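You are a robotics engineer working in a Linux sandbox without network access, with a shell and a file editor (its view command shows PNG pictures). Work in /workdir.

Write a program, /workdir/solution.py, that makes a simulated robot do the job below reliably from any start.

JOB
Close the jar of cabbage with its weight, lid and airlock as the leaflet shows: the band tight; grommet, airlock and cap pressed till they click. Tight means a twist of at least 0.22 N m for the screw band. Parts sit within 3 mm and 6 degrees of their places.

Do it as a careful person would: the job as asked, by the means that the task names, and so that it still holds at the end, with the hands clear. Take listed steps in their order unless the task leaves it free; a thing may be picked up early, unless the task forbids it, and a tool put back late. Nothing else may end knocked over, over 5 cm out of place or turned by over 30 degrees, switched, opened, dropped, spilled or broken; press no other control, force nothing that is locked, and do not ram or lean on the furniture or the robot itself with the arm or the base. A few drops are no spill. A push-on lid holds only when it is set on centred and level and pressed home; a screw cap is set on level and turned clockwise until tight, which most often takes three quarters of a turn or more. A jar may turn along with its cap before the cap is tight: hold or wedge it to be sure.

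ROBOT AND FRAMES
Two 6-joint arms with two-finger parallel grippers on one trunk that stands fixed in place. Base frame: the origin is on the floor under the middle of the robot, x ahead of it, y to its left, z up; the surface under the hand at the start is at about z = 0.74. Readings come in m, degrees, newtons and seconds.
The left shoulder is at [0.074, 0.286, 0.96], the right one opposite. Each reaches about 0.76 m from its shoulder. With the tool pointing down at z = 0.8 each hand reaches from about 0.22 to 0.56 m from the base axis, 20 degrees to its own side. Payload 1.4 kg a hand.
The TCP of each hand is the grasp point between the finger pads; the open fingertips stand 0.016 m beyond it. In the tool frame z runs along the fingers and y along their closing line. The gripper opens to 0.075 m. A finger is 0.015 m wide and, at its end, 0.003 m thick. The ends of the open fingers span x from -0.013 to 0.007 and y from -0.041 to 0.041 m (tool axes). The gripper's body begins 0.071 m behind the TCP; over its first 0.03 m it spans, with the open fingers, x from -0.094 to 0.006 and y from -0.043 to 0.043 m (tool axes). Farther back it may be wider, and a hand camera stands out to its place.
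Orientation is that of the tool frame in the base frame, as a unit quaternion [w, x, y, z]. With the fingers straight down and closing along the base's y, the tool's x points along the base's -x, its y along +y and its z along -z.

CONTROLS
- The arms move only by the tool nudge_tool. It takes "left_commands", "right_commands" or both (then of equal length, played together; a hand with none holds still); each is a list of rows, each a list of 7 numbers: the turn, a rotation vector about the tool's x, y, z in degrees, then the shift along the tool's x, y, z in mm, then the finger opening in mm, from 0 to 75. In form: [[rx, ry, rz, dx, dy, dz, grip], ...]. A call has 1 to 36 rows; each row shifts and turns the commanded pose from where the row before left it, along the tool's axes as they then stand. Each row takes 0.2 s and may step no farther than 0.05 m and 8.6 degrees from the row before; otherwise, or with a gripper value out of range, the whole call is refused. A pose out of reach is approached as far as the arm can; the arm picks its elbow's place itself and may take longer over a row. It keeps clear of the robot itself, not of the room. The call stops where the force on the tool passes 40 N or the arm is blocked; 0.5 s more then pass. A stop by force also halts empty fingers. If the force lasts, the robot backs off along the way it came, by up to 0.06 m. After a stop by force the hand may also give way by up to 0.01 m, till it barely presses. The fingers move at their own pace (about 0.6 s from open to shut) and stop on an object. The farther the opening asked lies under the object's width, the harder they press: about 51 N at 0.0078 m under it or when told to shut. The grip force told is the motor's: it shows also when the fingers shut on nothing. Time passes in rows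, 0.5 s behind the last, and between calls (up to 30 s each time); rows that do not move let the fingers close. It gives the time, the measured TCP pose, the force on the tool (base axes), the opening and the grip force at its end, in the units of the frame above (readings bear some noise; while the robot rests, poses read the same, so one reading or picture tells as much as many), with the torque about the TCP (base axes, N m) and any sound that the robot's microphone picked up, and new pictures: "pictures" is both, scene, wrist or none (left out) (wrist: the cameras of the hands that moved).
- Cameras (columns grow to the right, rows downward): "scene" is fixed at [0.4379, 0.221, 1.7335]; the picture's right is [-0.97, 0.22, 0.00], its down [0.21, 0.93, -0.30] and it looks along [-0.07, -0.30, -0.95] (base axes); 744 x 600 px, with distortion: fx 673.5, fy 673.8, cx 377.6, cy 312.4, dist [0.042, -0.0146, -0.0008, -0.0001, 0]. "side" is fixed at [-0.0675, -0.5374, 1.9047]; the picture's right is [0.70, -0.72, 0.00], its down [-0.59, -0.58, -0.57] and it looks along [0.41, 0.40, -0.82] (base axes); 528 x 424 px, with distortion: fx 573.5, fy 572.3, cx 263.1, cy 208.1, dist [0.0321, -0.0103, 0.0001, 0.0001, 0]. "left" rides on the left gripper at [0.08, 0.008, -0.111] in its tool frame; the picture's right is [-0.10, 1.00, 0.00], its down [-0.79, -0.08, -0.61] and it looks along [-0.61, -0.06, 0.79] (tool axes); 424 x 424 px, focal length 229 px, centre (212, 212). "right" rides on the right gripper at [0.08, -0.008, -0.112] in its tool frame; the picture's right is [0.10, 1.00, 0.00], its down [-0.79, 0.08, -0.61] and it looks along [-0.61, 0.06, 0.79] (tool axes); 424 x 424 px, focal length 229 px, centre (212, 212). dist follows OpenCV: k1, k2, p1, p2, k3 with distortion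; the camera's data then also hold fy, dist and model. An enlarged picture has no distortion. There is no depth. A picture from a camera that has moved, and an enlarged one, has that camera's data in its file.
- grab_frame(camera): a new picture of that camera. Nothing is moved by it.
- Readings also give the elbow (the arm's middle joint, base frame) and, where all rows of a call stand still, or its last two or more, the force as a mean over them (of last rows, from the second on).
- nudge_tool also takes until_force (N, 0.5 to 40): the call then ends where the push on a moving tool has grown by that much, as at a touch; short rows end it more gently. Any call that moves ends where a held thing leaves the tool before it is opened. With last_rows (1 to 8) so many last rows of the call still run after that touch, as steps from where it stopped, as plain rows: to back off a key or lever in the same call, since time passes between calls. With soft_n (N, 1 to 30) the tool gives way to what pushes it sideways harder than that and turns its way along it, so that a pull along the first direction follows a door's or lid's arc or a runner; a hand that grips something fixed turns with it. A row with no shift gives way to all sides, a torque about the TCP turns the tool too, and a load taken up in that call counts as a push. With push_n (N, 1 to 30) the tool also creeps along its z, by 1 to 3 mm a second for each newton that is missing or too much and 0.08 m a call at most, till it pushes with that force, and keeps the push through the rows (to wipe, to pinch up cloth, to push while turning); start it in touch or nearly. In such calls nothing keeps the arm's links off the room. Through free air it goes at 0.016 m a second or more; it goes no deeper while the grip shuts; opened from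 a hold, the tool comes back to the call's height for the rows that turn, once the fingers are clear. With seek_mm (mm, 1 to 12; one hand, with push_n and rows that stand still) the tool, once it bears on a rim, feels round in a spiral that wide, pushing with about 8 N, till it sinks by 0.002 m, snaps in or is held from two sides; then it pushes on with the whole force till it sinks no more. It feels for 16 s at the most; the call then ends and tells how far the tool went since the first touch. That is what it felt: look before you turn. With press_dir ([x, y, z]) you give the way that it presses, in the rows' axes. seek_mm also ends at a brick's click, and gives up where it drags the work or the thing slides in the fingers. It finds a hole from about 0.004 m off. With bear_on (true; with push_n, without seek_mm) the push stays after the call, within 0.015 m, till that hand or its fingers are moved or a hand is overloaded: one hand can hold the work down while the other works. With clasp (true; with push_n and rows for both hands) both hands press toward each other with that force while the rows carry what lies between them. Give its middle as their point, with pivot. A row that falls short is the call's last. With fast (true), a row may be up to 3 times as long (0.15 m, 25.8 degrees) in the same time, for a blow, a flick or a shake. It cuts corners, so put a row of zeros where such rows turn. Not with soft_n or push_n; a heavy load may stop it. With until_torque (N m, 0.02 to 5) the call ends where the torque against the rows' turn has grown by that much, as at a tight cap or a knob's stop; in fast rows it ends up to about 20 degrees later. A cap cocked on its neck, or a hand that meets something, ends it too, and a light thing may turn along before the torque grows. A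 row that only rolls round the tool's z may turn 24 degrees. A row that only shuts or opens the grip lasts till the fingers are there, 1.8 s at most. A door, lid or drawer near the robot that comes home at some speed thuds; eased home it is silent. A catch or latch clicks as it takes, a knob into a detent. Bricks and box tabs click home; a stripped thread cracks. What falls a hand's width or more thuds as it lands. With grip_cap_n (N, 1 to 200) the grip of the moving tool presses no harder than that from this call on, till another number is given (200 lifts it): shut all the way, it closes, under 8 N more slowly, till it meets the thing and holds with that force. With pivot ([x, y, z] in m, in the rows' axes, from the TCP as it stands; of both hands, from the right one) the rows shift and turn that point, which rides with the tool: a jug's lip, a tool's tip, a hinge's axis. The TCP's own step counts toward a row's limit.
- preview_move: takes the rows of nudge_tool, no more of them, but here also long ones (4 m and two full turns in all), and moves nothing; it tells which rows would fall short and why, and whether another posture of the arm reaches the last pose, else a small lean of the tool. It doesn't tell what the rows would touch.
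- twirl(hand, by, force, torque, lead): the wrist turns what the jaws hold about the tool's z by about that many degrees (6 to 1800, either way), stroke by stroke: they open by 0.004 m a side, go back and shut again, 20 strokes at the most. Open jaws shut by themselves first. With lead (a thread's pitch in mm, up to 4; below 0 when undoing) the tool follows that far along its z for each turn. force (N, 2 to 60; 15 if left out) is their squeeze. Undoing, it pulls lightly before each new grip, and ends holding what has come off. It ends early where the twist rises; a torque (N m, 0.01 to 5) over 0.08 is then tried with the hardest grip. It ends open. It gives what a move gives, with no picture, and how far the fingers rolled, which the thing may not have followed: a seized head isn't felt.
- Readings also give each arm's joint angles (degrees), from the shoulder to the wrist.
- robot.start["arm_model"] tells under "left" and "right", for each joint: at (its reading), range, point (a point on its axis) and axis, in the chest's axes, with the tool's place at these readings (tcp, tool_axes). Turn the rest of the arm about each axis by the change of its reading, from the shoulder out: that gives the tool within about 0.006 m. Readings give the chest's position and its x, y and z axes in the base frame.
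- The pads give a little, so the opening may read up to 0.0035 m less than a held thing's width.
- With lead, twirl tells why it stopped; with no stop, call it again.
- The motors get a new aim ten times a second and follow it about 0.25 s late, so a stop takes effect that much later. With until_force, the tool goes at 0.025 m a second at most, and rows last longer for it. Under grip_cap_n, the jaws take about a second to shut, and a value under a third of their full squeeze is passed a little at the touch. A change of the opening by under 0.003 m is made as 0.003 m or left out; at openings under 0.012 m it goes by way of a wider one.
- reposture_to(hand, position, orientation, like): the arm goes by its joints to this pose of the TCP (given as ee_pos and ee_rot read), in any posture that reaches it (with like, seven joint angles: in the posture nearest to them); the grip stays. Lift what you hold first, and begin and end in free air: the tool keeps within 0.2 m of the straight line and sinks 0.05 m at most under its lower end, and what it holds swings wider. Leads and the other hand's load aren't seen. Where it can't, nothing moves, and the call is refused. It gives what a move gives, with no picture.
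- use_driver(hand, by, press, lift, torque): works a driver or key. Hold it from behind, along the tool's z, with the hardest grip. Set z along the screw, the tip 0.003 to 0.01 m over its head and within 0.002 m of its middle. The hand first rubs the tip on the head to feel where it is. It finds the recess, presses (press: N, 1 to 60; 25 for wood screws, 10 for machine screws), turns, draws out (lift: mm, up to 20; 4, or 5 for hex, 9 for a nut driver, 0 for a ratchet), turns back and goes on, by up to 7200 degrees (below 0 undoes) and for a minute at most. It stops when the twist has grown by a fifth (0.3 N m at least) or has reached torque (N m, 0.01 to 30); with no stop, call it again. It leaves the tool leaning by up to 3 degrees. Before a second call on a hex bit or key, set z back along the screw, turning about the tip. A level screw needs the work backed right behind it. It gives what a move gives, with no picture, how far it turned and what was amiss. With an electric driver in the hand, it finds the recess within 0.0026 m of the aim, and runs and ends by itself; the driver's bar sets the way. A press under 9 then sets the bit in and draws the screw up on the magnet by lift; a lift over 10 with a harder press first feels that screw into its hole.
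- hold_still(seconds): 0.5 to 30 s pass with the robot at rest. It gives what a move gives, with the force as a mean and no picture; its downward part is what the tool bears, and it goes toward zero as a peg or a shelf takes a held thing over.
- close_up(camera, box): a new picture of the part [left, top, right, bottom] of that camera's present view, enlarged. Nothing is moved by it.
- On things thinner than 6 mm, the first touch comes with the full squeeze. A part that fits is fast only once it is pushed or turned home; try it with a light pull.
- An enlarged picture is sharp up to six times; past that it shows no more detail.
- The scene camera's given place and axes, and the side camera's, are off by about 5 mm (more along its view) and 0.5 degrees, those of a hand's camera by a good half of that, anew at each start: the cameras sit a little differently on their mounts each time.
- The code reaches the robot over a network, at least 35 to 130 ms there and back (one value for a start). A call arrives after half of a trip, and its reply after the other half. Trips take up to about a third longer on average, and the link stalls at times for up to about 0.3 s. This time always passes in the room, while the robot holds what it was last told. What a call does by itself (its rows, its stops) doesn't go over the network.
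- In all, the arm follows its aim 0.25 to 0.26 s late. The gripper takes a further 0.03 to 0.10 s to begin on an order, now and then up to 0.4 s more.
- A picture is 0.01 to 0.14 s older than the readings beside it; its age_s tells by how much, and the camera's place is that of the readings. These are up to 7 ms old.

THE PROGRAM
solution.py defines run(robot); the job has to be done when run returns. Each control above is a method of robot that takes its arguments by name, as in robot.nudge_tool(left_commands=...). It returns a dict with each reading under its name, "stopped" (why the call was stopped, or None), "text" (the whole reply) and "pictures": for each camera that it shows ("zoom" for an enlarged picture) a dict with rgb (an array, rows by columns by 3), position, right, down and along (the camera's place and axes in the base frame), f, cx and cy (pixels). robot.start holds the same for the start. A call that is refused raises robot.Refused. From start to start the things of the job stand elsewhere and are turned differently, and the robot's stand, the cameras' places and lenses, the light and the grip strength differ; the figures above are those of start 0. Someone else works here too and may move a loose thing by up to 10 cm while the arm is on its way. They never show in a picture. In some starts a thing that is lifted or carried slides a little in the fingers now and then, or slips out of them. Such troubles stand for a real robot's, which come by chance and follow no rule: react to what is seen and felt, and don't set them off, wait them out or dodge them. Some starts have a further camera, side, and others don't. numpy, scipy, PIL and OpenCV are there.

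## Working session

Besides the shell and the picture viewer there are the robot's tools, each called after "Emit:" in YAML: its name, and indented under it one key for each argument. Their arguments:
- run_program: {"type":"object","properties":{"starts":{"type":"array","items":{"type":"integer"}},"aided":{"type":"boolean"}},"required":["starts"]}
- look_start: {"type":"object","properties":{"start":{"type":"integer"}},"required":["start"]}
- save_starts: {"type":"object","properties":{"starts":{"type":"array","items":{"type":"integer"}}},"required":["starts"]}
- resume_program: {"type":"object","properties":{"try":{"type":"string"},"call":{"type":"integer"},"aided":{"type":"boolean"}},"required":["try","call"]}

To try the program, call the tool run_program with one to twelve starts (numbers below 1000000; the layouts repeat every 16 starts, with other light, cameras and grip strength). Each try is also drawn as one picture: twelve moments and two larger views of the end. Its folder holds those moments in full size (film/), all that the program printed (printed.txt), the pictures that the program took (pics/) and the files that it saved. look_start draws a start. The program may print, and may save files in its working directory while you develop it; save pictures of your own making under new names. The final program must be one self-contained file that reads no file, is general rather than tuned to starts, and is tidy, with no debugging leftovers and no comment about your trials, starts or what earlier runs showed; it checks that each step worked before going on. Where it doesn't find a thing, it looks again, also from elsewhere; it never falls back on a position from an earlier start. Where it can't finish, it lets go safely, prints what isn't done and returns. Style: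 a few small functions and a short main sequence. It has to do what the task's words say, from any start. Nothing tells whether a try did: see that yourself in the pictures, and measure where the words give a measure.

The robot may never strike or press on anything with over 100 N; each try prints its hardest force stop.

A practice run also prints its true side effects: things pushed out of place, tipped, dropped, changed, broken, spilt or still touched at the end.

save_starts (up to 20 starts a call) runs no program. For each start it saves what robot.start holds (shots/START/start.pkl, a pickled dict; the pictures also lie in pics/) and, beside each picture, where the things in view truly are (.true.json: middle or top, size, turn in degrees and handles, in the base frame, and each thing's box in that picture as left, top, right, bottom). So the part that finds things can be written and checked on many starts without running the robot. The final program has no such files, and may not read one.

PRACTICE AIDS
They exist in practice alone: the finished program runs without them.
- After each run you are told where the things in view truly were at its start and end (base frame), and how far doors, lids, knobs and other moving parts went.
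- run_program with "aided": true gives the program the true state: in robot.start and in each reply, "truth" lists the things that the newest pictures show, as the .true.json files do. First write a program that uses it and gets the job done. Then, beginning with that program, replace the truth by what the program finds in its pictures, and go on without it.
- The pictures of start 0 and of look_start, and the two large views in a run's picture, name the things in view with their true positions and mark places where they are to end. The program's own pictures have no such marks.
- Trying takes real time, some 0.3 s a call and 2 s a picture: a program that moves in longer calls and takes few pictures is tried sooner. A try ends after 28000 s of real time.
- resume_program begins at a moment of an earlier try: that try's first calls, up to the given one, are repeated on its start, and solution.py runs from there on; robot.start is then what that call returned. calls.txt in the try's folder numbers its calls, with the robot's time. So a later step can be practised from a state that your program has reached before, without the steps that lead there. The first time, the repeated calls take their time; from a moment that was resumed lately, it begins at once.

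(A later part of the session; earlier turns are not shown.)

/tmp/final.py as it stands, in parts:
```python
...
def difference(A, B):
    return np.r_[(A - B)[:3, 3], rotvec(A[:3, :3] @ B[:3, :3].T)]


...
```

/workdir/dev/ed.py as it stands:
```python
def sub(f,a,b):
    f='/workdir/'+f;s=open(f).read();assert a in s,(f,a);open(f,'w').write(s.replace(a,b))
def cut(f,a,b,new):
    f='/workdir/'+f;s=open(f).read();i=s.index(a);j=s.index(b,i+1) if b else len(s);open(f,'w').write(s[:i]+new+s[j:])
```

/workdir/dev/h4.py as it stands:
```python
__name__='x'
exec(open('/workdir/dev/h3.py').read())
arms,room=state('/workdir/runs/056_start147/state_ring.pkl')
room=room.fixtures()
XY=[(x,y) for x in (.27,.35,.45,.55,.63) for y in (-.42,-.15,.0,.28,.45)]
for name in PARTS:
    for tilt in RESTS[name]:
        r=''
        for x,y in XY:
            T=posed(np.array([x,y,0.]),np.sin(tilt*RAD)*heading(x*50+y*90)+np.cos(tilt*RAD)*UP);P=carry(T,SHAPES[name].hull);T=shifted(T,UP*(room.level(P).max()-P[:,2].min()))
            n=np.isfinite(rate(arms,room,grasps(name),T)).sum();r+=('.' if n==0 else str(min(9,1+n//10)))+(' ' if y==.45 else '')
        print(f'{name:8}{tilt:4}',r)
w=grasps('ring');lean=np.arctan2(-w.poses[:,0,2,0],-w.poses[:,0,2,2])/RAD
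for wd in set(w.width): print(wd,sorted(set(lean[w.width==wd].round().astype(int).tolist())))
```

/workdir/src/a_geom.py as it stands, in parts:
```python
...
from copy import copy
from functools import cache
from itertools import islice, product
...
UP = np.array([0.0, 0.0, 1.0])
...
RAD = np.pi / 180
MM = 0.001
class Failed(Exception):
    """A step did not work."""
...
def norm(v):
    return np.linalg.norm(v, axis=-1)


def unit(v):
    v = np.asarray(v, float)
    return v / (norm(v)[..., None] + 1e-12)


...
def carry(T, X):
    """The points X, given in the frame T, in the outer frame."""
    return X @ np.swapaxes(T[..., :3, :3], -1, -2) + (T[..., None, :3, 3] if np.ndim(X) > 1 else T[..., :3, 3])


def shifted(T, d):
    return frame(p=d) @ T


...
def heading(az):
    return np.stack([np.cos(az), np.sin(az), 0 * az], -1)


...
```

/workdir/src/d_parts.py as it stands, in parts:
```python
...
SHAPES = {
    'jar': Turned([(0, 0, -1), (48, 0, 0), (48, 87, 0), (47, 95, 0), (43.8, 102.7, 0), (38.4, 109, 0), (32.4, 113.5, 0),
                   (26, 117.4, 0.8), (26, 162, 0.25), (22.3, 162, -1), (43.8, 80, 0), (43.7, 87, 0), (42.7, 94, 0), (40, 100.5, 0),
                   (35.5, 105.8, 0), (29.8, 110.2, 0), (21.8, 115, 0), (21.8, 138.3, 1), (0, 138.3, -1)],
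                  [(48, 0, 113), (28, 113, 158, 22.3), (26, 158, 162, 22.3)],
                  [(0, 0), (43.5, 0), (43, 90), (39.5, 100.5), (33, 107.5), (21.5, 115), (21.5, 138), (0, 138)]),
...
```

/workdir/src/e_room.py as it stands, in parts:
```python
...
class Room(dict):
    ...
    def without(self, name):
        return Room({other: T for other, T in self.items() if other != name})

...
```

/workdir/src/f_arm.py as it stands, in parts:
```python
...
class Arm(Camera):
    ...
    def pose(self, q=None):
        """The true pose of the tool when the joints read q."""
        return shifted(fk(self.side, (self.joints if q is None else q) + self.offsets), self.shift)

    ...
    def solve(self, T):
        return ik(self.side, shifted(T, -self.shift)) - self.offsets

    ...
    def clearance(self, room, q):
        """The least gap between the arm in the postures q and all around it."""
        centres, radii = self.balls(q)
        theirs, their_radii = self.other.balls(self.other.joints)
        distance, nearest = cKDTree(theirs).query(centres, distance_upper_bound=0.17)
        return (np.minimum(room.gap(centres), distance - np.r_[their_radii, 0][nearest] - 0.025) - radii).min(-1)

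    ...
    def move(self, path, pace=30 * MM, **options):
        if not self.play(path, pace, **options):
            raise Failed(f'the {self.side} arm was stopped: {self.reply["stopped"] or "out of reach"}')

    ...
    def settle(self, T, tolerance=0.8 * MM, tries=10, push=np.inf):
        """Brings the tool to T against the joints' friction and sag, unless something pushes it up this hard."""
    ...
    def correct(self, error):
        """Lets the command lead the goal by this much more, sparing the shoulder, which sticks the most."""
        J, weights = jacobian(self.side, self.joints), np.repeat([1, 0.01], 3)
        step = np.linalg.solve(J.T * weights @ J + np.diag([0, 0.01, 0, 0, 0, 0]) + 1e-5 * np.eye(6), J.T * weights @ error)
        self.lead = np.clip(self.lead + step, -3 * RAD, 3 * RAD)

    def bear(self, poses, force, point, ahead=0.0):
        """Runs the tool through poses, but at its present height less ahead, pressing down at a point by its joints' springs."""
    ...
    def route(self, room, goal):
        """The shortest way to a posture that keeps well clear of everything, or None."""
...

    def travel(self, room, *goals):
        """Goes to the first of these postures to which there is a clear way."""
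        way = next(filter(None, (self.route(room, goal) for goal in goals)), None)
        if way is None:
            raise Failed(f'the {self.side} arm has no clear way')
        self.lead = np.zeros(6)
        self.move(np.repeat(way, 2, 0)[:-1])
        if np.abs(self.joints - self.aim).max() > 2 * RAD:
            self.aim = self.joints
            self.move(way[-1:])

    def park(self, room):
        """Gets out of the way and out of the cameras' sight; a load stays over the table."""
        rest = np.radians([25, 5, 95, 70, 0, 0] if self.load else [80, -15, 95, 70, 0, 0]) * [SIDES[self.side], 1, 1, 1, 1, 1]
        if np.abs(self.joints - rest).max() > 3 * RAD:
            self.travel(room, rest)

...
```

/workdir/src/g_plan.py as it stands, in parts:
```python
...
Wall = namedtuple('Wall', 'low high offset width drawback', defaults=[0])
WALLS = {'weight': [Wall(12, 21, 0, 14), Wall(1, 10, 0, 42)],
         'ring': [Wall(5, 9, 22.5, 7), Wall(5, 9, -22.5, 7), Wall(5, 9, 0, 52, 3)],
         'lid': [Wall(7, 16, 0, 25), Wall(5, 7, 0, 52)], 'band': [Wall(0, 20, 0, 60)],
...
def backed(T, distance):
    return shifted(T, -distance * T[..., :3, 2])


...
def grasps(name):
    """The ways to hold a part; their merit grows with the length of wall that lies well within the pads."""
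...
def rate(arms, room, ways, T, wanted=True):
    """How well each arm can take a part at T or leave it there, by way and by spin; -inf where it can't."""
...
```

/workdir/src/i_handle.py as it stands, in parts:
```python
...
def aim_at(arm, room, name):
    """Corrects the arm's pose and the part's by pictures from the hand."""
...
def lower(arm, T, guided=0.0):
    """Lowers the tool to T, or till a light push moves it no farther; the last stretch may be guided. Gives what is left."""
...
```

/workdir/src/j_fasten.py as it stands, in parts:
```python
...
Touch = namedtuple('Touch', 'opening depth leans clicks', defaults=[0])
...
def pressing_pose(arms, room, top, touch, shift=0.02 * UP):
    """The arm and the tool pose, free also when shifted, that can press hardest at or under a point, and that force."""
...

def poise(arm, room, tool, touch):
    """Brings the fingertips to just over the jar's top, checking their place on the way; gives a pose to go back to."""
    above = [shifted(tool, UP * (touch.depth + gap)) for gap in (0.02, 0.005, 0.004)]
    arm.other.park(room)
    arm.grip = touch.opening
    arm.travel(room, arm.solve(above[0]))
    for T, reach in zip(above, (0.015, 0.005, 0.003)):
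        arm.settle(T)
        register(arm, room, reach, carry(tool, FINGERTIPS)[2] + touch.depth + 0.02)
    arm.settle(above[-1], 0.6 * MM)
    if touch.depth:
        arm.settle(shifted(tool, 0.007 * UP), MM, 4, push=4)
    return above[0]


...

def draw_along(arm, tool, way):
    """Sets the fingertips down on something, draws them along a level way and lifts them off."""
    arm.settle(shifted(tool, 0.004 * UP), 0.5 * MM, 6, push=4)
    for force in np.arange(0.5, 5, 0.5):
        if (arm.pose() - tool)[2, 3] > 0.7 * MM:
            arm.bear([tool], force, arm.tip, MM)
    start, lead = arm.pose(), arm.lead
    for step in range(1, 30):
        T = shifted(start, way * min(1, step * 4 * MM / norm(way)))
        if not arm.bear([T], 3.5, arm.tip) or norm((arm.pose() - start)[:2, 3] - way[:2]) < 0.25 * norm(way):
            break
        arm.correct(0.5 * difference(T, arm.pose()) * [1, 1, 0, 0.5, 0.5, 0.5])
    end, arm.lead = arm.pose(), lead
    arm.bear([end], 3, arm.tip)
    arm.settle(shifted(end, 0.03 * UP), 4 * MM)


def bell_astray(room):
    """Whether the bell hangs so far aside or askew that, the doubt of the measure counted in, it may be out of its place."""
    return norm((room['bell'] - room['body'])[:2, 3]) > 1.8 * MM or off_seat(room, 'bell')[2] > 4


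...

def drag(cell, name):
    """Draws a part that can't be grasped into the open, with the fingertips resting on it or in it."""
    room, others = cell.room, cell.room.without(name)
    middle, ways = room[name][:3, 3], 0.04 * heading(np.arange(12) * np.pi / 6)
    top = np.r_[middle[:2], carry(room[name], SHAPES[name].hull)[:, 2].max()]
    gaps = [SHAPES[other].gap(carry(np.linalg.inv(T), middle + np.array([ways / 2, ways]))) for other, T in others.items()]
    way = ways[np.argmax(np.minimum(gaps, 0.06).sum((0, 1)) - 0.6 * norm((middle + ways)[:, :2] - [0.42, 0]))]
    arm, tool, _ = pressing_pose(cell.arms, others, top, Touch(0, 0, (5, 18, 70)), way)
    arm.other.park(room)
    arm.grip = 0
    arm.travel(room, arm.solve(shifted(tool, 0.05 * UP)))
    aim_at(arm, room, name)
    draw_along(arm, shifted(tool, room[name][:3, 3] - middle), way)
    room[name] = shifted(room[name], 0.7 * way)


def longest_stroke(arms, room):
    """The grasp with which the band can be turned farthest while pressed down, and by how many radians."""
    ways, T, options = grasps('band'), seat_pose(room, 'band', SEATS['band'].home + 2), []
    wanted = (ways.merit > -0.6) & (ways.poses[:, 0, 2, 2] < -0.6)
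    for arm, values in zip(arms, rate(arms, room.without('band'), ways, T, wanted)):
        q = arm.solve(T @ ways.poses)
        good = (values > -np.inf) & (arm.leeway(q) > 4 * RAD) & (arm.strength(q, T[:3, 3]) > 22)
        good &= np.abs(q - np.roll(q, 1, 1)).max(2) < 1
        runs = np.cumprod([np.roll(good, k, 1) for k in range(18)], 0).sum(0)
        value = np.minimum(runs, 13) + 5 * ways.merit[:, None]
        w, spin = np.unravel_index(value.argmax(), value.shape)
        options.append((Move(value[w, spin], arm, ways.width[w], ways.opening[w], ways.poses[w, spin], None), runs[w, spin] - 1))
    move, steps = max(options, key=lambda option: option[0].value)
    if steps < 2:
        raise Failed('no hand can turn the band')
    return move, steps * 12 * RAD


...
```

```bash
cd /workdir; export OMP_NUM_THREADS=1 OPENBLAS_NUM_THREADS=1; cp -r src bak/src_056; python3 - <<'E'
exec(open('/workdir/dev/ed.py').read())
s=open('src/j_fasten.py').read()
a=s.index('def draw_along');b=s.index('def bell_astray')
s=s[:a]+'''def draw_along(arm, way):
    """Draws the fingertips along a level way till they get there, slip off or meet something, and lifts them."""
    start, lead, done = arm.pose(), arm.lead, np.zeros(3)
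    for _ in range(40):
        T = shifted(start, way * np.clip((done @ unit(way) + 5 * MM) / norm(way), 0, 1))
        borne, done = arm.bear([T], 3.5, arm.tip), (arm.pose() - start)[:3, 3]
        if not borne or norm(arm.reply[arm.side + '_force']) > 13 or done[2] < -5 * MM or norm((done - way)[:2]) < norm(way) / 4:
            break
        arm.correct(0.5 * difference(T, arm.pose()) * [1, 1, 0, 0.5, 0.5, 0.5])
    end, arm.lead = arm.pose(), lead
    arm.bear([end], 3, arm.tip)
    arm.settle(shifted(end, 0.03 * UP), 4 * MM)
    return done * [1, 1, 0]


'''+s[b:]
s=s.replace('''    poise(arm, room, tool, touch)
    draw_along(arm, tool, way)
''','''    poise(arm, room, tool, touch)
    arm.settle(shifted(tool, 0.004 * UP), 0.5 * MM, 6, push=4)
    for force in np.arange(0.5, 5, 0.5):
        if (arm.pose() - tool)[2, 3] > 0.7 * MM:
            arm.bear([tool], force, arm.tip, MM)
    draw_along(arm, way)
''')
a=s.index('def drag(');b=s.index('def longest_stroke')
s=s[:a]+'''def ways_out(arms, room, name):
    """The level shifts that a part can make without meeting anything, those that lead to the most grasps first."""
    T, others, options = room[name], room.without(name), []
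    hull = carry(T, SHAPES[name].hull) + 3 * MM * UP
    for way in 0.04 * heading(np.arange(16) * np.pi / 8):
        gap = others.gap(hull + np.linspace(0.2, 1, 5)[:, None, None] * way).min()
        counts = [np.isfinite(rate(arms, others, grasps(name), shifted(T, far * way))).sum() for far in (0.6, 1, 2)]
        value = np.log1p(counts).sum() - 20 * norm((T[:3, 3] + way)[:2] - [0.4, 0]) + 2000 * min(gap, 0)
        options += [(value, way)] * bool(gap > -6 * MM)
    return [way for _, way in sorted(options, key=lambda option: -option[0])]


def drag(cell, name):
    """Draws a part that can't be grasped into the open, with the fingertips resting on it or in it."""
    room, middle = cell.room, cell.room[name][:3, 3]
    top = np.r_[middle[:2], carry(room[name], SHAPES[name].hull)[:, 2].max()]
    for way in ways_out(cell.arms, room, name):
        with suppress(Failed):
            arm, tool, _ = pressing_pose(cell.arms, room.without(name), top, Touch(0, 0, (5, 18, 70)), way)
            arm.other.park(room)
            arm.grip = 0
            arm.travel(room, *arm.solve(np.array([shifted(tool, 0.04 * UP), backed(tool, 0.05)])))
            break
    else:
        raise Failed(f'no hand gets at the {name}')
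    aim_at(arm, room, name)
    tool = shifted(tool, room[name][:3, 3] - middle)
    arm.settle(shifted(tool, 0.005 * UP), push=4)
    lower(arm, shifted(tool, -0.02 * UP))
    room[name] = shifted(room[name], 0.7 * draw_along(arm, way))


'''+s[b:]
open('src/j_fasten.py','w').write(s)
sub('src/f_arm.py','''    def travel(self, room, *goals):
        """Goes to the first of these postures to which there is a clear way."""
        way = next(filter(None, (self.route(room, goal) for goal in goals)), None)
        if way is None:
            raise Failed(f'the {self.side} arm has no clear way')
''','''    def back_off(self, room):
        """Gets out of a tight place by small steps, each to where the arm has the most room."""
        path, steps = [self.joints], 1.5 * RAD * np.array(list(product((0, -1, 1), repeat=6)))
        while len(path) < 20 and self.clearance(room, path[-1]) < 0.035:
            postures = np.clip(path[-1] + steps, *self.limits)
            path.append(postures[self.clearance(room, postures).argmax()])
        self.move(path[1:], 10 * MM)

    def travel(self, room, *goals):
        """Goes to the first of these postures to which there is a clear way."""
        for _ in range(2):
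            way = next(filter(None, (self.route(room, goal) for goal in goals)), None)
            if way is not None:
                break
            self.back_off(room)
        else:
            raise Failed(f'the {self.side} arm has no clear way')
''')
sub('src/g_plan.py',"Wall(5, 9, 0, 52, 3)],","Wall(5, 9, 0, 52, 3), Wall(0, 5, 0, 42, 3)],")
E
head -n 22 src/a_geom.py; python3 - <<'E'
__name__='x'
exec(open('/workdir/dev/ed.py').read())
s=open('/workdir/src/a_geom.py').read()
sub('/workdir/src/a_geom.py','from functools import','from contextlib import suppress\nfrom functools import')
E
sed -i 's/^for name in PARTS:/for name in ["ring"]:/' dev/h4.py; python3 dev/h4.py
```

```text
"""Closes a jar of cabbage with its weight, lid and airlock, in the leaflet's order."""
from collections import namedtuple
from copy import copy
from functools import cache
from itertools import islice, product

import cv2
import numpy as np
from scipy.optimize import least_squares
from scipy.spatial import cKDTree
from scipy.spatial.transform import Rotation

UP = np.array([0.0, 0.0, 1.0])
TABLE = 0.74
RAD = np.pi / 180
MM = 0.001


class Failed(Exception):
    """A step did not work."""


ring       0 99999 99999 99199 99999 94.99 
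ring     180 11111 11.11 1..12 11112 1..12 
0.052000000000000005 [-144, -138, -132, -126, -120, -114, -108, -102, -96, -90, -84, -78, -72, -66, -60, -54, -48, -42, -36, -30, -24, -18, -12, -6, 0, 6, 12, 18, 24, 30, 36, 42, 48, 54, 60, 66, 72, 78, 84, 90, 96, 102, 108, 114, 120, 126, 132, 138, 144]
0.007 [-24, -18, -12, -6, 0, 6, 12, 18, 24, 30, 36, 42, 48, 54, 60, 66]
0.042 [-144, -138, -132, -126, -120, -114, -108, -102, -96, -90, -84, -78, -72, -66, -60, -54, -48, -42, -36, -30, -24, -18, -12, -6, 0, 6, 12, 18, 24, 30, 36, 42, 48, 54, 60, 66, 72, 78, 84, 90, 96, 102, 108, 114, 120, 126, 132, 138, 144]Traceback (most recent call last):
  File "<stdin>", line 4, in <module>
  File "<string>", line 2, in sub
FileNotFoundError: [Errno 2] No such file or directory: '/workdir//workdir/src/a_geom.py'
```

```bash
cd /workdir && wc -l src/*.py && head -30 src/a_geom.py && cat dev/ed.py && diff -r bak/src_056 src
```

```text
  138 src/a_geom.py
  184 src/b_shapes.py
  179 src/c_view.py
   48 src/d_parts.py
  215 src/e_room.py
  284 src/f_arm.py
  145 src/g_plan.py
  184 src/h_find.py
  267 src/i_handle.py
  301 src/j_fasten.py
 1945 total
"""Closes a jar of cabbage with its weight, lid and airlock, in the leaflet's order."""
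from collections import namedtuple
from copy import copy
from functools import cache
from itertools import islice, product

import cv2
import numpy as np
from scipy.optimize import least_squares
from scipy.spatial import cKDTree
from scipy.spatial.transform import Rotation

UP = np.array([0.0, 0.0, 1.0])
TABLE = 0.74
RAD = np.pi / 180
MM = 0.001


class Failed(Exception):
    """A step did not work."""


# ---------------------------------------------------------------- geometry

def norm(v):
    return np.linalg.norm(v, axis=-1)


def unit(v):
    v = np.asarray(v, float)
def sub(f,a,b):
    f='/workdir/'+f;s=open(f).read();assert a in s,(f,a);open(f,'w').write(s.replace(a,b))
def cut(f,a,b,new):
    f='/workdir/'+f;s=open(f).read();i=s.index(a);j=s.index(b,i+1) if b else len(s);open(f,'w').write(s[:i]+new+s[j:])
diff -r bak/src_056/f_arm.py src/f_arm.py
191a192,199
>     def back_off(self, room):
>         """Gets out of a tight place by small steps, each to where the arm has the most room."""
>         path, steps = [self.joints], 1.5 * RAD * np.array(list(product((0, -1, 1), repeat=6)))
>         while len(path) < 20 and self.clearance(room, path[-1]) < 0.035:
>             postures = np.clip(path[-1] + steps, *self.limits)
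>             path.append(postures[self.clearance(room, postures).argmax()])
>         self.move(path[1:], 10 * MM)
> 
194,195c202,207
<         way = next(filter(None, (self.route(room, goal) for goal in goals)), None)
<         if way is None:
---
>         for _ in range(2):
>             way = next(filter(None, (self.route(room, goal) for goal in goals)), None)
>             if way is not None:
>                 break
>             self.back_off(room)
>         else:
diff -r bak/src_056/g_plan.py src/g_plan.py
7c7
<          'ring': [Wall(5, 9, 22.5, 7), Wall(5, 9, -22.5, 7), Wall(5, 9, 0, 52, 3)],
---
>          'ring': [Wall(5, 9, 22.5, 7), Wall(5, 9, -22.5, 7), Wall(5, 9, 0, 52, 3), Wall(0, 5, 0, 42, 3)],
diff -r bak/src_056/j_fasten.py src/j_fasten.py
65,74c65,71
< def draw_along(arm, tool, way):
<     """Sets the fingertips down on something, draws them along a level way and lifts them off."""
<     arm.settle(shifted(tool, 0.004 * UP), 0.5 * MM, 6, push=4)
<     for force in np.arange(0.5, 5, 0.5):
<         if (arm.pose() - tool)[2, 3] > 0.7 * MM:
<             arm.bear([tool], force, arm.tip, MM)
<     start, lead = arm.pose(), arm.lead
<     for step in range(1, 30):
<         T = shifted(start, way * min(1, step * 4 * MM / norm(way)))
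<         if not arm.bear([T], 3.5, arm.tip) or norm((arm.pose() - start)[:2, 3] - way[:2]) < 0.25 * norm(way):
---
> def draw_along(arm, way):
>     """Draws the fingertips along a level way till they get there, slip off or meet something, and lifts them."""
>     start, lead, done = arm.pose(), arm.lead, np.zeros(3)
>     for _ in range(40):
>         T = shifted(start, way * np.clip((done @ unit(way) + 5 * MM) / norm(way), 0, 1))
>         borne, done = arm.bear([T], 3.5, arm.tip), (arm.pose() - start)[:3, 3]
>         if not borne or norm(arm.reply[arm.side + '_force']) > 13 or done[2] < -5 * MM or norm((done - way)[:2]) < norm(way) / 4:
79a77
>     return done * [1, 1, 0]
93c91,107
<     draw_along(arm, tool, way)
---
>     arm.settle(shifted(tool, 0.004 * UP), 0.5 * MM, 6, push=4)
>     for force in np.arange(0.5, 5, 0.5):
>         if (arm.pose() - tool)[2, 3] > 0.7 * MM:
>             arm.bear([tool], force, arm.tip, MM)
>     draw_along(arm, way)
> 
> 
> def ways_out(arms, room, name):
>     """The level shifts that a part can make without meeting anything, those that lead to the most grasps first."""
>     T, others, options = room[name], room.without(name), []
>     hull = carry(T, SHAPES[name].hull) + 3 * MM * UP
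>     for way in 0.04 * heading(np.arange(16) * np.pi / 8):
>         gap = others.gap(hull + np.linspace(0.2, 1, 5)[:, None, None] * way).min()
>         counts = [np.isfinite(rate(arms, others, grasps(name), shifted(T, far * way))).sum() for far in (0.6, 1, 2)]
>         value = np.log1p(counts).sum() - 20 * norm((T[:3, 3] + way)[:2] - [0.4, 0]) + 2000 * min(gap, 0)
>         options += [(value, way)] * bool(gap > -6 * MM)
>     return [way for _, way in sorted(options, key=lambda option: -option[0])]
98,99c112
<     room, others = cell.room, cell.room.without(name)
<     middle, ways = room[name][:3, 3], 0.04 * heading(np.arange(12) * np.pi / 6)
---
>     room, middle = cell.room, cell.room[name][:3, 3]
101,106c114,122
<     gaps = [SHAPES[other].gap(carry(np.linalg.inv(T), middle + np.array([ways / 2, ways]))) for other, T in others.items()]
<     way = ways[np.argmax(np.minimum(gaps, 0.06).sum((0, 1)) - 0.6 * norm((middle + ways)[:, :2] - [0.42, 0]))]
<     arm, tool, _ = pressing_pose(cell.arms, others, top, Touch(0, 0, (5, 18, 70)), way)
<     arm.other.park(room)
<     arm.grip = 0
<     arm.travel(room, arm.solve(shifted(tool, 0.05 * UP)))
---
>     for way in ways_out(cell.arms, room, name):
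>         with suppress(Failed):
>             arm, tool, _ = pressing_pose(cell.arms, room.without(name), top, Touch(0, 0, (5, 18, 70)), way)
>             arm.other.park(room)
>             arm.grip = 0
>             arm.travel(room, *arm.solve(np.array([shifted(tool, 0.04 * UP), backed(tool, 0.05)])))
>             break
>     else:
>         raise Failed(f'no hand gets at the {name}')
108,109c124,127
<     draw_along(arm, shifted(tool, room[name][:3, 3] - middle), way)
<     room[name] = shifted(room[name], 0.7 * way)
---
>     tool = shifted(tool, room[name][:3, 3] - middle)
>     arm.settle(shifted(tool, 0.005 * UP), push=4)
>     lower(arm, shifted(tool, -0.02 * UP))
>     room[name] = shifted(room[name], 0.7 * draw_along(arm, way))
```

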